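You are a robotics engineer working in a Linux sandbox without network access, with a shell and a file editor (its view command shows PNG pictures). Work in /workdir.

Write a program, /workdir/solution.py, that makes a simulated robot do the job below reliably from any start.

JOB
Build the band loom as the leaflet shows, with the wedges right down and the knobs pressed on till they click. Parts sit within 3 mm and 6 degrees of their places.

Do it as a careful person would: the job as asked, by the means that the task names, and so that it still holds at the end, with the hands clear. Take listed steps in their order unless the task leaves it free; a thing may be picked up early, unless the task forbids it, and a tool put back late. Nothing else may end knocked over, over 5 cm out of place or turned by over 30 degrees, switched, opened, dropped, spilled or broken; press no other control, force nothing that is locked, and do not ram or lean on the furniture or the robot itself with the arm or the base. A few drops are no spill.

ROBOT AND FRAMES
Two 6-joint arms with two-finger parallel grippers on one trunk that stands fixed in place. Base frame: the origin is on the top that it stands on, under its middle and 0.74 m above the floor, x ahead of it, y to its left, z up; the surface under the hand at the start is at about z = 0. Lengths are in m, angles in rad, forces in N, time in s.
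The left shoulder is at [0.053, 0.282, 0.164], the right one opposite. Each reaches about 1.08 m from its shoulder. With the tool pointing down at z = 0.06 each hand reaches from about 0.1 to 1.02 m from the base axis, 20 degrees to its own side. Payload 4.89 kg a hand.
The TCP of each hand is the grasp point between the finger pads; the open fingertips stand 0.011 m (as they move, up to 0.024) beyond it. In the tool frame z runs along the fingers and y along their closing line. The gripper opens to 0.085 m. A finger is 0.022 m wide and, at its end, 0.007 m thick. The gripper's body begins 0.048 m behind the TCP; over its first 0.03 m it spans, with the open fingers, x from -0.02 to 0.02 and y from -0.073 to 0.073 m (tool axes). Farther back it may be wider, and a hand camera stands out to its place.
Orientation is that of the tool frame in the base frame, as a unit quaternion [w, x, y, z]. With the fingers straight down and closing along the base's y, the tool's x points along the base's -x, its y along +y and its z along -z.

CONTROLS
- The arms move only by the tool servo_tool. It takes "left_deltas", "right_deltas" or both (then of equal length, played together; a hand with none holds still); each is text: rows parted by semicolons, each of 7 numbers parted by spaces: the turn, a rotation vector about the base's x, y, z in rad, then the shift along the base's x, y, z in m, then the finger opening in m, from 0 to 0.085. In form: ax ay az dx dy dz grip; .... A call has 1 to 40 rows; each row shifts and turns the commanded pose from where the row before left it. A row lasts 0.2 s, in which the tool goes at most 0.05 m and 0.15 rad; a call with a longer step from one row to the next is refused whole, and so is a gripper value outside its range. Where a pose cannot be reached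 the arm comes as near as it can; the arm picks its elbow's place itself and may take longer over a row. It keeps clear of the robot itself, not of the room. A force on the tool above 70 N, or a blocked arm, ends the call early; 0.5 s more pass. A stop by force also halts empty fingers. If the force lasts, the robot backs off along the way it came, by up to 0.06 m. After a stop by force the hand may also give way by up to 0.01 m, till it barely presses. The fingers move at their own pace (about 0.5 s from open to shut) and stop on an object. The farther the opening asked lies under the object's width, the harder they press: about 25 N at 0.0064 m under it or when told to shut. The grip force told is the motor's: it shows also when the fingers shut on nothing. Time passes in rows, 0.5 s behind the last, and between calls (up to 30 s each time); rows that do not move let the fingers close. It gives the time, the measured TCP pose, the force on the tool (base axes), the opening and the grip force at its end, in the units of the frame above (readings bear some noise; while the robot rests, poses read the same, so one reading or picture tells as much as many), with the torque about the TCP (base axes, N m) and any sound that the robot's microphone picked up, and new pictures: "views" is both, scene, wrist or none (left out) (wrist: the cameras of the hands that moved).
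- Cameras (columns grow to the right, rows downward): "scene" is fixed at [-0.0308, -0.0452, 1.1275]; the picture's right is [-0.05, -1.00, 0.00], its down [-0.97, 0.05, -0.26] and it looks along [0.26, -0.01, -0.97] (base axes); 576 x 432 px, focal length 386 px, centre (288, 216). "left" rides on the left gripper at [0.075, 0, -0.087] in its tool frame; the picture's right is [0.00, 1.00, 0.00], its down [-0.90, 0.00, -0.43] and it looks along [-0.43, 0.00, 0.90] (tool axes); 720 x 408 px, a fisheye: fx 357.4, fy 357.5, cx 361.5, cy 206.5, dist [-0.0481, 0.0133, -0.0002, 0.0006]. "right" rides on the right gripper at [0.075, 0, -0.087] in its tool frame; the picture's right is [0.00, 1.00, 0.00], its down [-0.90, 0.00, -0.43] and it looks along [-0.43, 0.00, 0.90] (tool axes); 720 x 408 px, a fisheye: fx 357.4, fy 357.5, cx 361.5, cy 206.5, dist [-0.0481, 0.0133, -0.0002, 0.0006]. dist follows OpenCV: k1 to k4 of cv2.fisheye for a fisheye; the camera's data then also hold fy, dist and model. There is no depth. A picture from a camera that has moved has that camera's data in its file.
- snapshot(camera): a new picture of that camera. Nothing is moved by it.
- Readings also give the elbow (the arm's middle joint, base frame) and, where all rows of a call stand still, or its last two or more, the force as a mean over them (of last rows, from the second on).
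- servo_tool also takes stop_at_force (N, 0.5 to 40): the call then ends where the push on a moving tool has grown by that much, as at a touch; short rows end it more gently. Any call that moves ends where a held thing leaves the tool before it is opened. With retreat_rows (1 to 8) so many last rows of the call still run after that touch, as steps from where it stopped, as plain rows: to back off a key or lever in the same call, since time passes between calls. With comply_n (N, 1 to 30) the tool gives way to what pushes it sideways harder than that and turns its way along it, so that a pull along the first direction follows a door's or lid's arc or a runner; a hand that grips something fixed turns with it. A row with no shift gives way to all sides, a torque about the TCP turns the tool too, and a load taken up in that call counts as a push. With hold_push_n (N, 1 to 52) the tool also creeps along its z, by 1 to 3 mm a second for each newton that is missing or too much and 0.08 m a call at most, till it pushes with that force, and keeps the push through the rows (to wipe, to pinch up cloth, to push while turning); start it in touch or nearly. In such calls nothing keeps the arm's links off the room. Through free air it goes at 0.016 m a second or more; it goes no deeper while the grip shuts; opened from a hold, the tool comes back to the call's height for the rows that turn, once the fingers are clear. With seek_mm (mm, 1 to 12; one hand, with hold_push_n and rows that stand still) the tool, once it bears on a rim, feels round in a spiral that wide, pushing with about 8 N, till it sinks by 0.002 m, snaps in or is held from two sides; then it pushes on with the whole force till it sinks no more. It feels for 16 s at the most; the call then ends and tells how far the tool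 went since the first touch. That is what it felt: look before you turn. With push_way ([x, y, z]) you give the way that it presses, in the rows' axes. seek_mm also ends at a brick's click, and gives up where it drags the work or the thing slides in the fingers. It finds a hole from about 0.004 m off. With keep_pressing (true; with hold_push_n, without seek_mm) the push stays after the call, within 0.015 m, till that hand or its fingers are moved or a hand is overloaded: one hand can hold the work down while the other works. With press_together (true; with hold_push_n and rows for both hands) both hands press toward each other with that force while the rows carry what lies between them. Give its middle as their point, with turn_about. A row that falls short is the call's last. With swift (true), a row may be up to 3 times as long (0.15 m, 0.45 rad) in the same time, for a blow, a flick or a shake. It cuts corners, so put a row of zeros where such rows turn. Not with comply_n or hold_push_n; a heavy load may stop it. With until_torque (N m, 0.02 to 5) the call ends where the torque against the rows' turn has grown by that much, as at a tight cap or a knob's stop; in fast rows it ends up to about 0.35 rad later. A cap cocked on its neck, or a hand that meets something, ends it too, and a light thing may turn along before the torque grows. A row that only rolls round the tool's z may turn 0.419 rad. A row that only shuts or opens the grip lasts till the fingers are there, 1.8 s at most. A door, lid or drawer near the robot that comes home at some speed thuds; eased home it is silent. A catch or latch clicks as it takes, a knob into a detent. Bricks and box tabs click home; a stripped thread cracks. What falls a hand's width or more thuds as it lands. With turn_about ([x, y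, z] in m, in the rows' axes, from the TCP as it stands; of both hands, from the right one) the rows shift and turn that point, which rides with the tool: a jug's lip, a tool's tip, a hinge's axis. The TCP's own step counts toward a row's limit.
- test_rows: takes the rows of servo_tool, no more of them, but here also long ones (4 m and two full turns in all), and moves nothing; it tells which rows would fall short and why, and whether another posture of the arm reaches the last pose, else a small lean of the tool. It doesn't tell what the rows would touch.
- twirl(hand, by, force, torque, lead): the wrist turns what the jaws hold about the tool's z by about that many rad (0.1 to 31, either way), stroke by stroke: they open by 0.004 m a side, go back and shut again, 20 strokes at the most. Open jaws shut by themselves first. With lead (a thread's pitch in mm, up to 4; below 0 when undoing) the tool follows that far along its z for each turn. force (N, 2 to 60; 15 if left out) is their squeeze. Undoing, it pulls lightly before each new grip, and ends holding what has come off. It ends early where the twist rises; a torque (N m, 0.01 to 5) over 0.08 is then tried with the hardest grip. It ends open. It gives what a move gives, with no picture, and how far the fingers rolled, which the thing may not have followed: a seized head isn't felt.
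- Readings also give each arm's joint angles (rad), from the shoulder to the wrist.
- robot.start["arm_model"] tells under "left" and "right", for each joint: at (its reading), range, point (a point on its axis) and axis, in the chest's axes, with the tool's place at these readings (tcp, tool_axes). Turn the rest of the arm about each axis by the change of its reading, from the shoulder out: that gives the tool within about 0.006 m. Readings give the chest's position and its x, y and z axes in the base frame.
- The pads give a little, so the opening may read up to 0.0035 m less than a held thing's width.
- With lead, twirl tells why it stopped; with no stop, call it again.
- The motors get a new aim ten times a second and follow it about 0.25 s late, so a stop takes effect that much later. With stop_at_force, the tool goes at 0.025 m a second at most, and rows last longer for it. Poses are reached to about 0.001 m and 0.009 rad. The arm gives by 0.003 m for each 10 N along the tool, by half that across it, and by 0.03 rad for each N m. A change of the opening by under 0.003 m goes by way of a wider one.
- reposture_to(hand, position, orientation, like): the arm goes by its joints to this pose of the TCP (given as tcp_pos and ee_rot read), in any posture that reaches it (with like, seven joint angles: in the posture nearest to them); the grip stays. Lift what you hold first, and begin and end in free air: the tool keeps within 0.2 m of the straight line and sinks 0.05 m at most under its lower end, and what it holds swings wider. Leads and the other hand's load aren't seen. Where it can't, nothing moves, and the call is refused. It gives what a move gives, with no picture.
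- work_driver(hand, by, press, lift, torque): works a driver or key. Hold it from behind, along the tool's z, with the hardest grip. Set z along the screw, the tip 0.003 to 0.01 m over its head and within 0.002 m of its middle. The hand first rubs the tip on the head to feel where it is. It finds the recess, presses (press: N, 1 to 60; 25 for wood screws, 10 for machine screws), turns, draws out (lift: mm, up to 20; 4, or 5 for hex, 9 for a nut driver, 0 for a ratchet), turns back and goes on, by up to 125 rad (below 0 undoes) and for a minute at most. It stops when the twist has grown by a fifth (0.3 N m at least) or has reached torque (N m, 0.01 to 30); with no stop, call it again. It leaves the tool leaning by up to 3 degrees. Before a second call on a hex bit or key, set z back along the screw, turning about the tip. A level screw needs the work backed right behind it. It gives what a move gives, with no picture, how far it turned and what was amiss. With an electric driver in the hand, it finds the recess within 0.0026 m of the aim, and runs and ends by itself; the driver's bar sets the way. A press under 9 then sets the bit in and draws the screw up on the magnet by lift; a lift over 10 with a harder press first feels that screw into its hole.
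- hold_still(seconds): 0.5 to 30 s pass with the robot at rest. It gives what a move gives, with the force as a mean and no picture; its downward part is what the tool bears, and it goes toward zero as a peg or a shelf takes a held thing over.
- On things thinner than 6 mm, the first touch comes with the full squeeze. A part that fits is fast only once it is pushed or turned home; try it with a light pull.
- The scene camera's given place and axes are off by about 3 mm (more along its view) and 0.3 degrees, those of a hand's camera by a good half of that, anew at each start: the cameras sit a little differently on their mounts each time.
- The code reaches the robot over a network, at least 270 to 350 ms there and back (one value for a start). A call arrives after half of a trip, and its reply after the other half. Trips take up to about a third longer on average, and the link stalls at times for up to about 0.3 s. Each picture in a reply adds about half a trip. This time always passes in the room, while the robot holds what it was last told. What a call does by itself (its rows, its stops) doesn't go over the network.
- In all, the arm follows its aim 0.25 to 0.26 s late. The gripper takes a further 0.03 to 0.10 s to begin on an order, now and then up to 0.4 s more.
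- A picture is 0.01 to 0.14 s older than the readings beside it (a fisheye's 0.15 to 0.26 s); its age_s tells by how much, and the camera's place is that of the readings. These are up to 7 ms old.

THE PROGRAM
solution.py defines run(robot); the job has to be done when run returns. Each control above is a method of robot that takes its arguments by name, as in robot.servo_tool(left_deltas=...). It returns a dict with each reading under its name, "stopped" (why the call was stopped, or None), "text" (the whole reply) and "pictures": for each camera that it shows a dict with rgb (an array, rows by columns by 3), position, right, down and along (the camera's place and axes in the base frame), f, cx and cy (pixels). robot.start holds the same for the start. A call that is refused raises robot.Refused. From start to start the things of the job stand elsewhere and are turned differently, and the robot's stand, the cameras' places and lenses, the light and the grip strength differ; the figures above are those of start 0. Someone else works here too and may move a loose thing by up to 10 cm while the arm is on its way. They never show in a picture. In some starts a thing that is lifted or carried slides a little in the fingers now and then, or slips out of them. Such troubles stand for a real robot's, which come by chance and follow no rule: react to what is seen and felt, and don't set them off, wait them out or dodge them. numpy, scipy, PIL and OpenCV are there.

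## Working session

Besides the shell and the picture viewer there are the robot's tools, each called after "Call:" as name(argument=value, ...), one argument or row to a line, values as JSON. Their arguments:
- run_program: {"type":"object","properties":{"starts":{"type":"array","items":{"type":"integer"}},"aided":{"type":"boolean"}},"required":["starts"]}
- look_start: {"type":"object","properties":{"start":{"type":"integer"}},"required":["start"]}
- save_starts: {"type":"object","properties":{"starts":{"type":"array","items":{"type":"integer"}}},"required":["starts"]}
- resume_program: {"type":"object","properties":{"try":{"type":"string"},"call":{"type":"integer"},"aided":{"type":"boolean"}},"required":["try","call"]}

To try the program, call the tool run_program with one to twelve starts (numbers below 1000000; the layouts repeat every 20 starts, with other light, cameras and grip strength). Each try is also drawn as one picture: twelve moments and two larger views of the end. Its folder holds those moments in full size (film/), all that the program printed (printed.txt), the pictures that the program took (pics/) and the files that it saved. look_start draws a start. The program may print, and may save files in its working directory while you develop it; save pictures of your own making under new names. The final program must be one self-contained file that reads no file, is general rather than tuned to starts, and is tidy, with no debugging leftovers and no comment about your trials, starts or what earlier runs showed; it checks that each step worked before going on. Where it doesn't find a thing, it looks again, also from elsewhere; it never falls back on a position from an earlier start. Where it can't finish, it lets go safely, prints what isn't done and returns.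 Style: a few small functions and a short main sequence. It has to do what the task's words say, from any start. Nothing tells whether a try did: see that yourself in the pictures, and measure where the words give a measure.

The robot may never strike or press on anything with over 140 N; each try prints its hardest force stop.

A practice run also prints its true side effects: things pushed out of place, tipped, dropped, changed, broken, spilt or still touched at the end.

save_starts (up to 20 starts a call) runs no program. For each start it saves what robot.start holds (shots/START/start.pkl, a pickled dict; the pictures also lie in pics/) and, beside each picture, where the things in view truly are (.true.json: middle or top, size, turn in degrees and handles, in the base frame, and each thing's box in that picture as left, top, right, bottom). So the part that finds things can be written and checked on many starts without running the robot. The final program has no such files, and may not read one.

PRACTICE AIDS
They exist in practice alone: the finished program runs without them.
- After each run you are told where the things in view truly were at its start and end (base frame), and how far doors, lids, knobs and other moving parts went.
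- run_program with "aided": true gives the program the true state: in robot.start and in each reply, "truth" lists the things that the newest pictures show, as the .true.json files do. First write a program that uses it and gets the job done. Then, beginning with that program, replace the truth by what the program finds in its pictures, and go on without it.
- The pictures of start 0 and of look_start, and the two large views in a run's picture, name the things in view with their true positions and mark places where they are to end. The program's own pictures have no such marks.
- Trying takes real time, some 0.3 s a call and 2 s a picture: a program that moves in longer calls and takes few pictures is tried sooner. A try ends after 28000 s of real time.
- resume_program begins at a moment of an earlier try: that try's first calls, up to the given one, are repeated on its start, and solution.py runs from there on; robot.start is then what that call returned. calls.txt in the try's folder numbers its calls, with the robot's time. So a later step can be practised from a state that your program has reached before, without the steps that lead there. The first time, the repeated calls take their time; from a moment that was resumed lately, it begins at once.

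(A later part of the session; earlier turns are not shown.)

View /workdir/a.png

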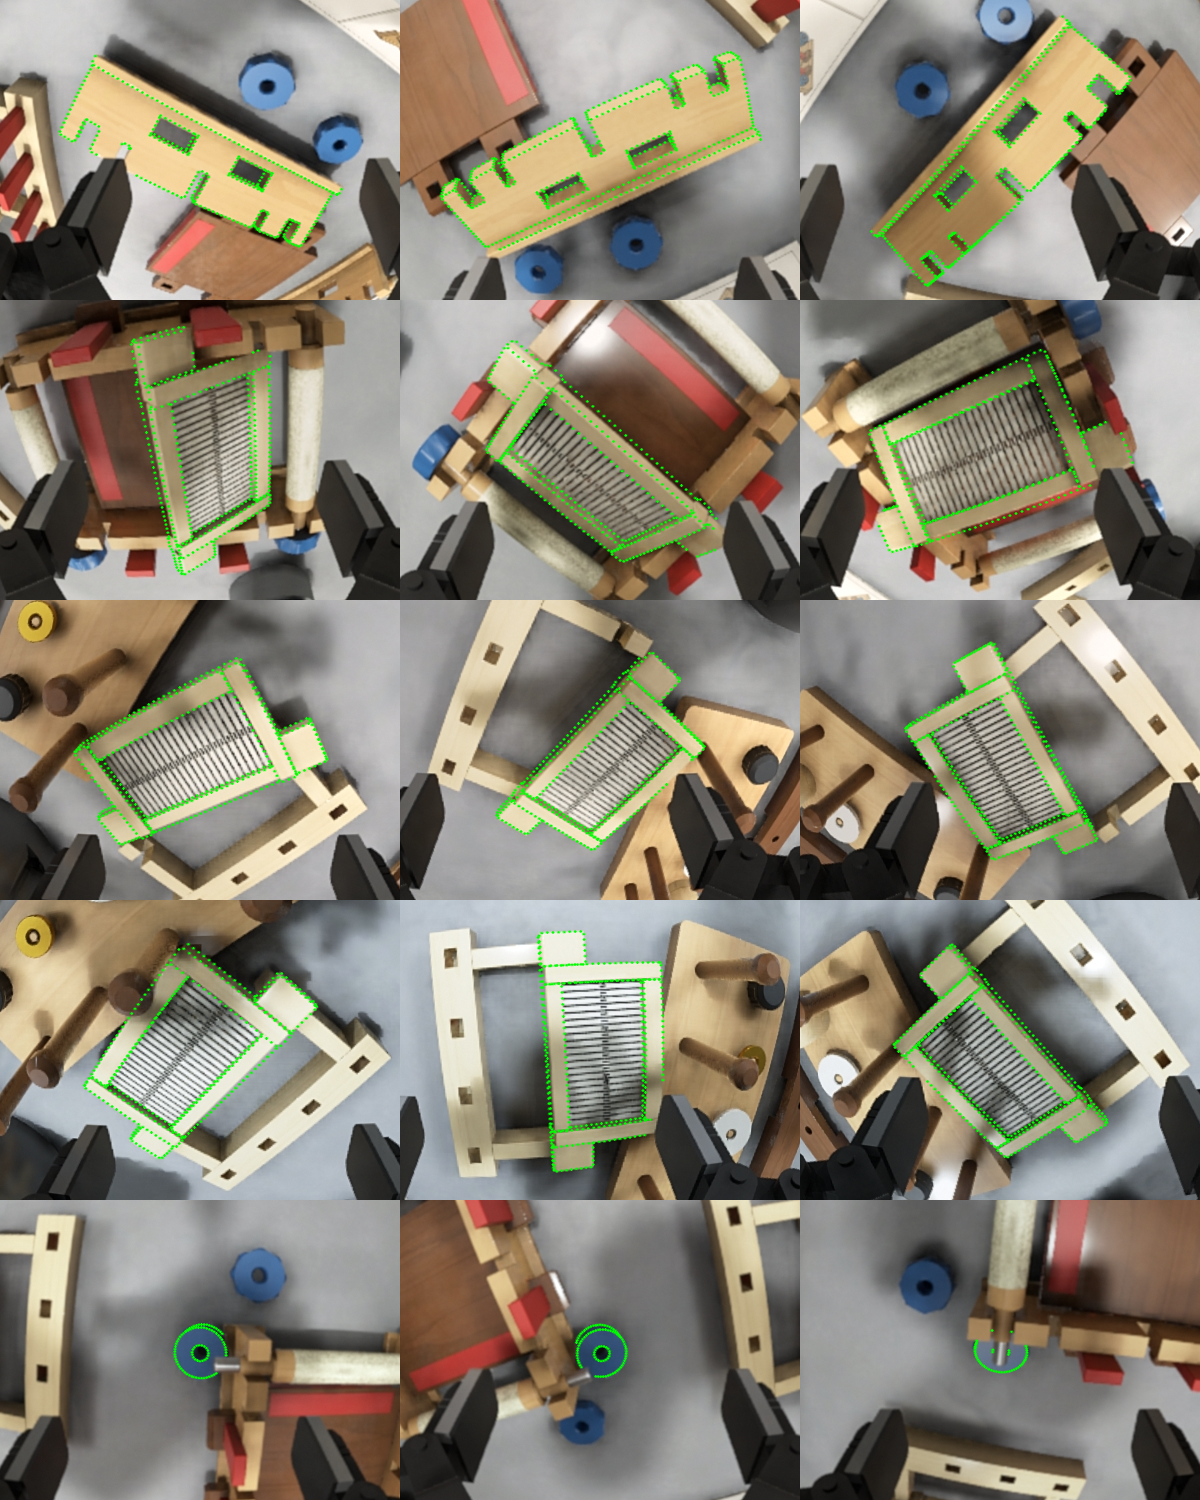

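```bash
cd /workdir; ls; ls src dev; wc -l src/*
```

```text
__pycache__
a.png
b.png
b0.png
b1.png
b2.png
dev
layouts.py
log.txt
loom.py
m0.png
m1.png
o1.txt
o2.txt
pics
runs
shots
solution.py
src
start0
dev:
__pycache__
bench_drop.py
brief.py
build.sh
cal0.pkl
cases.pkl
data.py
geo.py
hooks.py
lib0.py
lib1.py
mk.sh
mkd.sh
mkresume.py
mont.py
refs.pkl
shots.py
sub.py
t_clear.py
t_col.py
t_dims.py
t_drop.py
t_find.py
t_hand.py
t_lay.py
t_leaf.py
t_miss.py
t_overlay.py
t_plan.py
t_reach.py
t_rel.py
t_seen.py
t_site.py
t_survey.py
t_sweep.py
t_tumble.py
t_wall.py
tmp_w.py
viz.py

src:
a_geometry.py
b_shapes.py
c_view.py
d_fit.py
e_search.py
f_reach.py
g_plan.py
h_arm.py
i_bench.py
j_job.py
  116 src/a_geometry.py
  147 src/b_shapes.py
   96 src/c_view.py
  103 src/d_fit.py
  140 src/e_search.py
  191 src/f_reach.py
  196 src/g_plan.py
   98 src/h_arm.py
  227 src/i_bench.py
  397 src/j_job.py
 1711 total
```

```bash
cd /workdir; cat src/a_geometry.py src/b_shapes.py src/c_view.py src/d_fit.py
```

```text
"""Builds the band loom of the leaflet: sides, wedges, beams, knobs, heddle, shuttle.

The hand cameras find every part by fitting a model of it to their pictures. Each part is then
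picked, carried low, looked at again in the hand, set in with a force stop and checked.
Lengths are in m (models in mm), angles in rad unless said otherwise; poses are 4 x 4 matrices.
"""
import copy
import itertools
from collections import namedtuple
from contextlib import suppress
from functools import cached_property, lru_cache, reduce

import cv2
import numpy as np
from scipy.ndimage import maximum_filter1d
from scipy.spatial.transform import Rotation

MM = 0.001
DEG = np.pi / 180
RANDOM = np.random.default_rng(0)
inv = np.linalg.inv
norm = np.linalg.norm


class Trouble(Exception):
    """A step didn't work."""


class OutOfReach(Trouble):
    """An arm doesn't get to where it should go."""


# ---------------------------------------------------------------- geometry

def poses(numbers):
    """Poses from rows of x, y, z, yaw, pitch, roll."""
    numbers = np.asarray(numbers, float)
    rows = numbers.reshape(-1, 6)
    T = np.tile(np.eye(4), (len(rows), 1, 1))
    T[:, :3, :3] = Rotation.from_euler('ZYX', rows[:, 3:]).as_matrix()
    T[:, :3, 3] = rows[:, :3]
    return T.reshape(numbers.shape[:-1] + (4, 4))


def pose(x=0, y=0, z=0, yaw=0, pitch=0, roll=0):
    return poses([x, y, z, yaw, pitch, roll])


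UP, DOWN = np.array([0, 0, 1.0]), pose(pitch=np.pi)
HALF_TURNS = np.array([pose(), pose(yaw=np.pi)])


def apply(T, points):
    return points @ np.swapaxes(T[..., :3, :3], -1, -2) + T[..., None, :3, 3]


def moved(T, twist):
    """T turned about its own origin by twist[:3] and shifted by twist[3:], in base axes."""
    result = T.copy()
    result[:3, :3] = Rotation.from_rotvec(twist[:3]).as_matrix() @ T[:3, :3]
    result[:3, 3] += twist[3:]
    return result


def twist_between(A, B):
    return np.r_[Rotation.from_matrix(B[:3, :3] @ A[:3, :3].T).as_rotvec(), B[:3, 3] - A[:3, 3]]


def raised(T, height):
    return pose(z=height) @ T


def heading(T):
    return np.arctan2(T[1, 0], T[0, 0])


def wrapped(angle):
    return (angle + np.pi) % (2 * np.pi) - np.pi


def unit(vectors):
    return vectors / np.maximum(norm(vectors, axis=-1, keepdims=True), 1e-12)


def lattice(low, high, step):
    counts = np.ceil(np.subtract(high, low) / step - 1e-6).astype(int) + 1
    axes = [np.linspace(*numbers) for numbers in zip(low, high, counts)]
    return np.stack(np.meshgrid(*axes, indexing='ij'), -1).reshape(-1, len(axes))


def inside(points, boxes, margin=0.0):
    """For each point, whether it lies in one of the boxes (low and high corners)."""
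    points = points[..., None, :]
    return ((points > boxes[:, 0] - margin) & (points < boxes[:, 1] + margin)).all(-1).any(-1)


def crossed(points, eye, slabs):
    """For each point, whether one of the solids (lows and highs along each axis) hides it from the eye."""
    rays = (eye - points)[:, None] + 1e-12
    a, b = (slabs[:, 0] - points[:, None]) / rays, (slabs[:, 1] - points[:, None]) / rays
    enter, leave = np.minimum(a, b).max(-1), np.maximum(a, b).min(-1)
    return ((enter < leave) & (leave > 0) & (enter < 1)).any(-1)


def climb(score, starts, spread, rounds=8, tries=24):
    """Improves each start by random steps that shrink; gives the results, best first."""
    best = np.array(starts, float)
    for shrink in 0.68 ** np.arange(rounds):
        steps = RANDOM.normal(size=(len(best), tries, best.shape[1])) * spread * shrink
        steps[:, 0] = 0
        trial = best[:, None] + steps
        scores = score(trial.reshape(-1, best.shape[1])).reshape(len(best), tries)
        best = trial[np.arange(len(best)), scores.argmax(1)]
    return best[np.argsort(-scores.max(1))]


# ---------------------------------------------------------------- models of the parts

WOOD, BROWN, RED, BLUE, TEAL, PALE, TABLE = range(7)
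OCTAGON = np.array([[1, 0, 0], [0, 1, 0], [0, 0, 1], [0, 0.707, 0.707], [0, 0.707, -0.707]]).T


def block(x0, x1, y0, y1, z0, z1, colour=WOOD, mirror='xy'):
    """A box (mm) together with its mirror images."""
    xs = {(x0, x1), (-x1, -x0)} if 'x' in mirror else {(x0, x1)}
    ys = {(y0, y1), (-y1, -y0)} if 'y' in mirror else {(y0, y1)}
    return [(np.array([x, y, (z0, z1)]).T * MM, colour, False) for x in sorted(xs) for y in sorted(ys)]


def rod(x0, x1, radius, colour=WOOD, z=0):
    """A cylinder (mm) along x."""
    return [(np.array([[x0, -radius, z - radius], [x1, radius, z + radius]]) * MM, colour, True)]


def slabs_of(box, is_round=False):
    """A box's, or the cylinder's in it, extent along the axes of OCTAGON."""
    half = (box[1] - box[0]) / 2
    reach = np.r_[half[0], [0.94 * half[1]] * 4] if is_round else half @ np.abs(OCTAGON)
    return box.mean(0) @ OCTAGON + np.outer([-1, 1], reach)


def box_edges(box, solid):
    """Rows of point, direction, outward normal and radius along those edges that are true corners."""
    for along, a, b in itertools.product(range(3), (0, 1), (0, 1)):
        u, v, tangent = np.eye(3)[[(along + 1) % 3, (along + 2) % 3, along]]
        length = (box[1] - box[0]) @ tangent
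        count = int(np.ceil(length / (4 * MM))) if length > 2 * MM else 0
        start = box[0] * tangent + box[a] * u + box[b] * v
        points = start + np.outer((np.arange(count) + 0.5) / max(count, 1) * length, tangent)
        around = np.array([u + v, u - v, -u + v, -u - v])
        filled = inside(points[:, None] + 0.1 * MM * around, solid)
        for point, quadrants in zip(points, filled):
            if quadrants.sum() % 2:
                yield [*point, *tangent, *unit(-(quadrants @ around)), 0]


def rod_edges(box):
    """The same for a cylinder: its rims, and its outlines as points on the axis with a radius."""
    radius, z = box[1, 1], box[:, 2].mean()
    for x in np.arange(box[0, 0] + 2 * MM, box[1, 0], 4 * MM):
        yield from ([x, 0, z, 1, 0, 0, 0, 0, 0, side * radius] for side in (-1, 1))
    for end, turn in itertools.product((0, 1), np.arange(0, 2 * np.pi, 2 * MM / radius)):
        c, s = np.cos(turn), np.sin(turn)
        yield [box[end, 0], radius * c, z + radius * s, 0, -s, c, 2 * end - 1, c, s, 0]


class Shape:
    """A part's model: edges to fit, boxes that hide things, and points in and around it."""

    def __init__(self, *pieces, taper=None, footed=False, edges=None):
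        self.pieces = pieces = sum(pieces, [])
        self.boxes = np.array([box for box, _, _ in pieces])
        self.slabs = np.array([slabs_of(box, is_round) for box, _, is_round in pieces])
        edges = edges or [rod_edges(box) if is_round else box_edges(box, self.boxes) for box, _, is_round in pieces]
        self.edges = np.unique(np.round([row for rows in edges for row in rows], 6), axis=0)
        if footed:
            self.edges = self.edges[self.edges[:, 2] > 0]  # shadow blurs the edges on the table
        if taper:
            self.edges[:, 0] *= np.interp(self.edges[:, 2] / MM, *taper)
        self.low, self.high = self.boxes[:, 0].min(0), self.boxes[:, 1].max(0)
        self.middle = (self.low + self.high) / 2
        self.outline = lattice(self.low, self.high, 16 * MM)
        self.outline = self.outline[np.isclose(self.outline[:, 2, None], [self.low[2], self.high[2]]).any(1)]
        self.colour, self.core = pieces[0][1], {}
        for box, colour, is_round in pieces:
            half = (box[1] - box[0]) / 2
            inset = np.minimum(half, 2 * MM + is_round * half * [0, 0.2, 0.2])
            points = lattice(box[0] + inset, box[1] - inset, 4 * MM)
            self.core[colour] = np.vstack([self.core.get(colour, np.empty((0, 3))), points])
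        self.core = {colour: RANDOM.permutation(points)[:90] for colour, points in self.core.items()
                     if colour is not None}
        around = RANDOM.uniform(self.low - 12 * MM, self.high + 12 * MM, (4000, 3))
        self.halo = around[inside(around, self.boxes, 12 * MM) & ~inside(around, self.boxes, 5 * MM)][:160]


def joined(firm, shaky=()):
    """One shape made of parts (shape and pose) that stand square to each other. Only the firm ones give edges."""
    pieces = [(np.sort(apply(T, box), 0), *rest) for shape, T in [*firm, *shaky] for box, *rest in shape.pieces]
    edges = []
    for shape, T in firm:
        points, tangents, outward, radii = np.hsplit(shape.edges, [3, 6, 9])
        edges.append(np.c_[apply(T, points), tangents @ T[:3, :3].T, outward @ T[:3, :3].T, radii])
    return Shape(pieces, edges=edges)


BASE = Shape(block(-65, 65, -70, 70, 19, 32, BROWN), block(-52, 52, -62, 62, 0, 19, BROWN),
             block(65, 78, 19, 49, 19, 32, BROWN), block(89, 98, 19, 49, 19, 32, BROWN),
             block(78, 89, 19, 27, 19, 32, BROWN), block(78, 89, 41, 49, 19, 32, BROWN),
             block(98, 101, 22, 46, 21, 30, BROWN), block(-55, 55, -66, -48, 32, 32.4, RED, 'x'), footed=True)
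SIDE = Shape(block(-112, 112, -16, 16, 0, 8), block(-112, 112, -7, 7, 8, 17),
             block(-18, 18, -7, 7, 17, 33.5), block(50, 112, -7, 7, 17, 33.5),
             block(-112, 112, -7, 7, 33.5, 40), block(4.5, 58.5, -7, 7, 40, 66),
             block(58.5, 65.5, -7, 7, 40, 48), block(65.5, 85.25, -7, 7, 40, 66),
             block(85.25, 98.75, -7, 7, 40, 46), block(98.75, 112, -7, 7, 40, 66), footed=True)
WEDGE = Shape(block(-6, 6, -4, 4, 0, 22, RED), block(-9, 9, -4, 4, 22, 78, RED),
              taper=([21.9, 22, 78], [1, 0.97, 1.22]))
BEAM = Shape(rod(-50.5, 50.5, 11.6, PALE), rod(-64, -50.5, 11.3), rod(50.5, 64, 11.3), rod(-85.5, -64, 6),
             rod(64, 85.5, 6), rod(85.5, 101, 5, None))
KNOB = Shape(rod(-8, 8, 19, BLUE), rod(-8, 8, 6, BLUE))
HEDDLE = Shape(block(51.5, 63.5, -7, 7, 0, 84), block(-51.5, 51.5, -6, 6, 70, 84),
               block(-51.5, 51.5, -5, 5, 0, 12.5), block(63.5, 86, -4, 4, 0, 30),
               block(-51.5, 51.5, -1, 1, 12.5, 70, None))
SHUTTLE = Shape(rod(-59.5, 59.5, 6.5, TEAL, 6.5), rod(-59.5, 59.5, 6.5, TEAL, 20.1),
                block(-59.5, 59.5, -6.4, 6.4, 6.5, 20.1, TEAL), block(59.5, 85, -3, 3, 0.8, 25.8, BROWN))
RACK = Shape(block(-95, 95, -52.5, -22.5, 0, 28, WOOD, 'x'), block(65.5, 79.5, -22.5, 52.5, 0, 28, WOOD, 'x'),
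             footed=True)
CRADLE = Shape(block(65.5, 79.5, -70, 70, 0, 25), block(-65.5, 65.5, 21, 33, 0, 7), footed=True)
RACK_PARTS = ([(WEDGE, pose(x * MM, -37.5 * MM, 6 * MM)) for x in (-75, -25, 25, 75)]
              + [(RACK, pose()), (HEDDLE, pose(0, 32.5 * MM, 8 * MM))])
FULL_RACK = joined(RACK_PARTS)
NAMES = {BASE: 'base', SIDE: 'side', WEDGE: 'wedge', BEAM: 'beam', KNOB: 'knob', HEDDLE: 'heddle',
         SHUTTLE: 'shuttle', RACK: 'wedge rack', CRADLE: 'beam cradle'}

# Ways to lie, as z, pitch and roll: those in which a part may be put on the table, and further ones.
UPRIGHT = (0, 0, 0)
STANDS = {SIDE: [UPRIGHT], WEDGE: [(8 * MM, 87.7 * DEG, 0)], BEAM: [(11 * MM, 0, 0)],
          KNOB: [(8 * MM, np.pi / 2, 0), (19 * MM, 0, 0)], HEDDLE: [UPRIGHT], SHUTTLE: [UPRIGHT]}
RESTS = {SIDE: [(16 * MM, 0, 98 * DEG)], WEDGE: [(6 * MM, 0, 0), (4 * MM, 0, np.pi / 2)], BEAM: [(20.5 * MM, 0, 0)],
         HEDDLE: [(8 * MM, 0, 0), (7 * MM, 0, np.pi / 2)], SHUTTLE: [(9.5 * MM, 0, 0), (6 * MM, 0, np.pi / 2)]}


def finger_tip(opening):
    """How far the fingertips stand beyond the TCP."""
    return np.interp(opening, [0.02, 0.04, 0.06, 0.085], [0.0242, 0.0225, 0.0189, 0.0111])


def hand_boxes(opening):
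    """The gripper in the tool frame: fingers, links and body."""
    half, tip = opening / 2 / MM, finger_tip(opening) / MM
    pieces = (block(-11, 11, half, half + 7, tip - 38, tip) + block(-11, 11, half, half + 13, tip - 40, tip - 7)
              + block(-15, 15, half, half + 32, tip - 60, tip - 42) + block(-20, 20, -70, 70, -88, tip - 62))
    return np.array([box for box, _, _ in pieces])


@lru_cache
def hand_hull(opening):
    """Points on the whole hand with its camera."""
    rear = block(60, 99, -25, 25, -118, -86, mirror='') + block(-55, 40, -20, 20, -124, -86, mirror='')
    boxes = [box for box, _, _ in rear + block(-38, 38, -38, 38, -170, -100)]
    return np.vstack([lattice(*box, 13 * MM if box[1, 2] > -0.02 else 25 * MM) for box in hand_boxes(opening)]
                     + [lattice(*box, 40 * MM) for box in boxes])


# ---------------------------------------------------------------- pictures

# Hue, its spread (degrees) and the least strength of WOOD, BROWN, RED, BLUE, TEAL and PALE.
HUES = [(-60, 17, 0.09), (-38, 12, 0.08), (-8, 17, 0.3), (142, 20, 0.13), (182, 18, 0.3), (-80, 17, 0.05)]


def sample(image, pixels):
    """The image at any array of (column, row) places; zero outside it."""
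    flat = pixels.reshape(-1, 2).astype(np.float32)
    padded = np.pad(flat, ((0, -len(flat) % 1000 + 1000), (0, 0))).reshape(-1, 1000, 2)
    values = cv2.remap(image, padded, None, cv2.INTER_LINEAR)
    return values.reshape(padded.size // 2, -1)[:len(flat)].reshape(pixels.shape[:-1] + image.shape[2:])


def ramp(value, middle, half_width=None):
    return np.clip(0.5 + (value - middle) / (2 * half_width if half_width else middle), 0, 1)


def camera_pose(picture):
    T = np.eye(4)
    T[:3] = np.column_stack([picture[key] for key in ('right', 'down', 'along', 'position')])
    return T


class View:
    """A hand camera's picture, with where the camera and the fingers were."""

    def __init__(self, picture, hand, tool, opening, correction):
        self.picture, self.hand, self.tool, self.opening = picture, hand, tool, opening
        self.fingers = np.array([slabs_of(box + np.array([[-1], [1]]) * MM) for box in hand_boxes(opening)])
        self.camera = camera_pose(picture) @ correction
        self.image = cv2.GaussianBlur(np.log(picture['rgb'].astype(np.float32) + 25), (0, 0), 0.6)

    def project(self, points):
        lens = self.picture
        camera = self.camera.astype(points.dtype)
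        x, y, z = np.moveaxis((points - camera[:3, 3]) @ camera[:3, :3], -1, 0)
        radius = np.hypot(x, y) + 1e-9
        angle = np.arctan2(radius, z)
        scale = angle * np.polyval(np.r_[lens['dist'][::-1], 1].astype(points.dtype), angle ** 2) / radius
        return np.stack([lens['cx'] + lens['f'] * x * scale, lens['cy'] + lens['fy'] * y * scale], -1)

    def frames(self, pixels, border=3):
        """Whether the pixels lie in the picture and in the lens's circle."""
        size = np.array(self.image.shape[1::-1])
        within = ((pixels > border) & (pixels < size - 1 - border)).all(-1)
        return within & (norm(pixels - size / 2, axis=-1) < size[0] / 2 - border)

    def sees(self, points, things):
        """Whether the points are in view and hidden neither by the fingers nor by the things."""
        clear = self.frames(self.project(points))
        near = [(T, shape.slabs) for shape, T in things if norm(T[:2, 3] - points[0, :2]) < 0.3]
        for T, slabs in [(self.tool, self.fingers)] + near:
            local = apply(inv(T), np.vstack([points[clear], self.camera[:3, 3]])) @ OCTAGON
            clear[clear] = ~crossed(local[:-1], local[-1], slabs)
        return clear

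    @cached_property
    def open_pixels(self):
        """1 where the picture shows something other than the fingers, feet and shoulders."""
        grid = np.dstack(np.meshgrid(*map(np.arange, self.image.shape[1::-1])))
        mask = self.frames(grid).astype(np.float32)
        for box in hand_boxes(self.opening):
            outline = self.project(apply(self.tool, lattice(box[0] - 2 * MM, box[1] + 2 * MM, 10 * MM)))
            cv2.fillConvexPoly(mask, cv2.convexHull(outline.astype(np.int32)), 0)
        for hand, tool in (self.hand, self.tool), (OTHER[self.hand], parked(OTHER[self.hand])):
            for point in links_of(hand, tool[None])[0][0, :6]:
                outline = self.project(point + 0.075 * unit(lattice([-1] * 3, [1] * 3, 1)))
                if (point - self.camera[:3, 3]) @ self.camera[:3, 2] > 0.075:
                    cv2.fillConvexPoly(mask, cv2.convexHull(outline.astype(np.int32)), 0)
        return mask

    def shows(self, pixels):
        return sample(self.open_pixels, pixels) > 0.99

    @cached_property
    def colours(self):
        """How much each pixel looks like each colour, with the table's grey as the white balance."""
        light = np.log(cv2.GaussianBlur(self.picture['rgb'].astype(np.float32), (0, 0), 0.8) + 10)
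        tone = light - light[..., 1:2] * np.float32([1, 0, 1])
        pixels = self.project(lattice((0.12, -0.6, 0), (0.46, 0.6, 0), 5 * MM))
        table = sample(tone, pixels[self.shows(pixels)])
        table = np.vstack([table, np.zeros(3, np.float32)])
        grey = table[np.argsort(table[:, 0] - table[:, 2])[len(table) // 5]]  # wood is warmer than the table
        for tolerance in (0.1, 0.05):
            grey = np.median(np.vstack([grey, table[norm((table - grey)[:, ::2], axis=1) < tolerance]]), 0)
        red, bright, blue = np.moveaxis(tone - grey, -1, 0)
        hue, strength = np.arctan2(blue, red) / DEG, np.hypot(red, blue)
        layers = [np.exp(-(((hue - middle + 180) % 360 - 180) / spread) ** 4) * ramp(strength, least)
                  for middle, spread, least in HUES]
        neutral = 1 - ramp(strength, 0.08)
        layers[WOOD] = np.maximum(layers[WOOD], 0.7 * layers[BROWN])  # as it looks in the shade
        layers[PALE] = np.maximum(layers[PALE] * ramp(bright, 0, 0.2), neutral * ramp(bright, 0.2, 0.08))
        return np.float32(layers + [neutral * ramp(bright, -1, 0.1) * ramp(-bright, -0.25, 0.05)])


# ---------------------------------------------------------------- fitting a model's edges to pictures

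STEP = 0.5  # pixels between the samples across an edge
Fit = namedtuple('Fit', 'pose quality count')


def visible_edges(shape, T, view, others):
    """Points on the shape's edges that the view can see, and the edges' directions."""
    points = apply(T, shape.edges[:, :3])
    tangents, outward = shape.edges[:, 3:6] @ T[:3, :3].T, shape.edges[:, 6:9] @ T[:3, :3].T
    rays = unit(points - view.camera[:3, 3])
    points += shape.edges[:, 9:] * unit(np.cross(tangents, rays))
    seen = view.sees(points + 0.3 * MM * outward, [(shape, T)] + others)
    seen &= np.abs((rays * tangents).sum(1)) < 0.95
    return points[seen], tangents[seen]


def edge_profiles(shape, T, view, others, reach):
    """For each visible edge point: the pixels that it moves across its edge for a twist of the
    shape, and the picture's contrast along that line, up to reach pixels to either side."""
    points, tangents = visible_edges(shape, T, view, others)
    pixels = view.project(points)
    slopes = (view.project(points[:, None] + 1e-5 * np.eye(3)) - pixels[:, None]) / 1e-5
    along = unit(np.einsum('nk,nkp->np', tangents, slopes))
    across = along[:, ::-1] * [1, -1]
    gain = np.einsum('nkp,np->nk', slopes, across)
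    offsets = np.arange(-reach - STEP, reach + 1.5 * STEP, STEP)
    line = pixels[:, None] + offsets[:, None] * across[:, None]
    values = sum(sample(view.image, line + k * along[:, None]) for k in (-1.5, 0, 1.5)) / 3
    contrast = norm(values[:, 2:] - values[:, :-2], axis=-1) * view.frames(line[:, 1:-1], 1)
    return np.hstack([np.cross(points - T[:3, 3], gain), gain]), contrast


def all_profiles(shape, T, views, others, reach):
    found = [edge_profiles(shape, T, view, others, reach) for view in views]
    return np.vstack([rows for rows, _ in found]), np.vstack([contrast for _, contrast in found])


def nearest_edges(contrast, width):
    """The offset (pixels) and weight of the best edge near the middle of each profile."""
    before, here, after = contrast[:, :-2], contrast[:, 1:-1], contrast[:, 2:]
    offsets = (np.arange(here.shape[1]) - (here.shape[1] - 1) / 2) * STEP
    offsets = offsets + STEP * np.clip((after - before) / np.maximum(4 * here - 2 * before - 2 * after, 1e-6), -1, 1)
    weights = ((here >= before) & (here > after)) * here ** 2 / (here ** 2 + 0.05 ** 2)
    best = np.arange(len(here)), (weights * np.exp(-0.5 * (offsets / width) ** 2)).argmax(1)
    return offsets[best], weights[best]


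def solve(rows, offsets, weights, prior, width):
    """Robust least squares: the step that moves the edge points by their offsets and stays near the prior."""
    step = np.zeros(rows.shape[1])
    for _ in range(4):
        weighted = rows.T * weights / (1 + ((offsets - rows @ step) / width) ** 2) ** 2
        step = np.linalg.solve(weighted @ rows + np.eye(len(step)), weighted @ offsets + prior)
    return step


def rough_fit(shape, T, views, others, freedom):
    """Searches the whole range of the freedom for the place where most edges match."""
    reach = 24
    rows, contrast = all_profiles(shape, T, views, others, reach)
    if len(rows) < 10:
        return np.zeros(freedom.shape[1])
    pick = RANDOM.permutation(len(rows))[:400]
    rows, contrast = rows[pick] @ freedom, contrast[pick]
    strength = contrast / (contrast + 0.08)
    strength = cv2.GaussianBlur(strength, (0, 1), 2.5) - cv2.GaussianBlur(strength, (0, 1), 12)

    def score(steps):
        index = np.clip(np.rint((steps @ rows.T + reach) / STEP).astype(int), 0, strength.shape[1] - 1)
        return strength[np.arange(len(rows)), index].mean(1) - 0.002 * (steps ** 2).sum(1)

    starts = RANDOM.normal(size=(600, freedom.shape[1])) * np.linspace(0, 1.3, 600)[:, None]
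    return climb(score, starts[np.argsort(-score(starts))[:10]], 0.4, rounds=7, tries=16)[0]


def quality_of(matched, directions):
    """The share of matched edge points, with most weight on the level direction in which it is least."""
    share = matched.sum() / (len(matched) + 10)
    turns = np.arange(0, np.pi, np.pi / 12)
    weights = (directions @ [np.cos(turns), np.sin(turns)]) ** 4
    return (share + 2 * ((matched @ weights + 5 * share) / (weights.sum(0) + 5)).min()) / 3


def fit(shape, T, views, others, freedom):
    """The pose near T that matches the views. The columns of freedom are the twists by which it may be off."""
    step = rough_fit(shape, T, views, others, freedom)
    for width in (2.5, 1.5, 1.0):
        rows, contrast = all_profiles(shape, moved(T, freedom @ step), views, others, 5)
        offsets, weights = nearest_edges(contrast, width)
        change = solve(rows @ freedom, offsets, weights / 4, -step, width)
        step = step + change
    matched = weights * np.exp(-0.5 * ((offsets - rows @ freedom @ change) / 0.7) ** 2)
    return Fit(moved(T, freedom @ step), quality_of(matched, unit(rows[:, 3:5])), len(matched))


def freedom_of(turns, shifts, axes=np.eye(4), lever=np.zeros(3)):
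    """Twists of the given sizes (degrees, mm) about and along the axes, for a shape at the lever from the pivot."""
    twists = np.kron(np.eye(2), axes[:3, :3])
    twists[3:, :3] = np.cross(axes[:3, :3].T, lever).T
    return twists * np.r_[np.multiply(turns, DEG), np.multiply(shifts, MM)]
```

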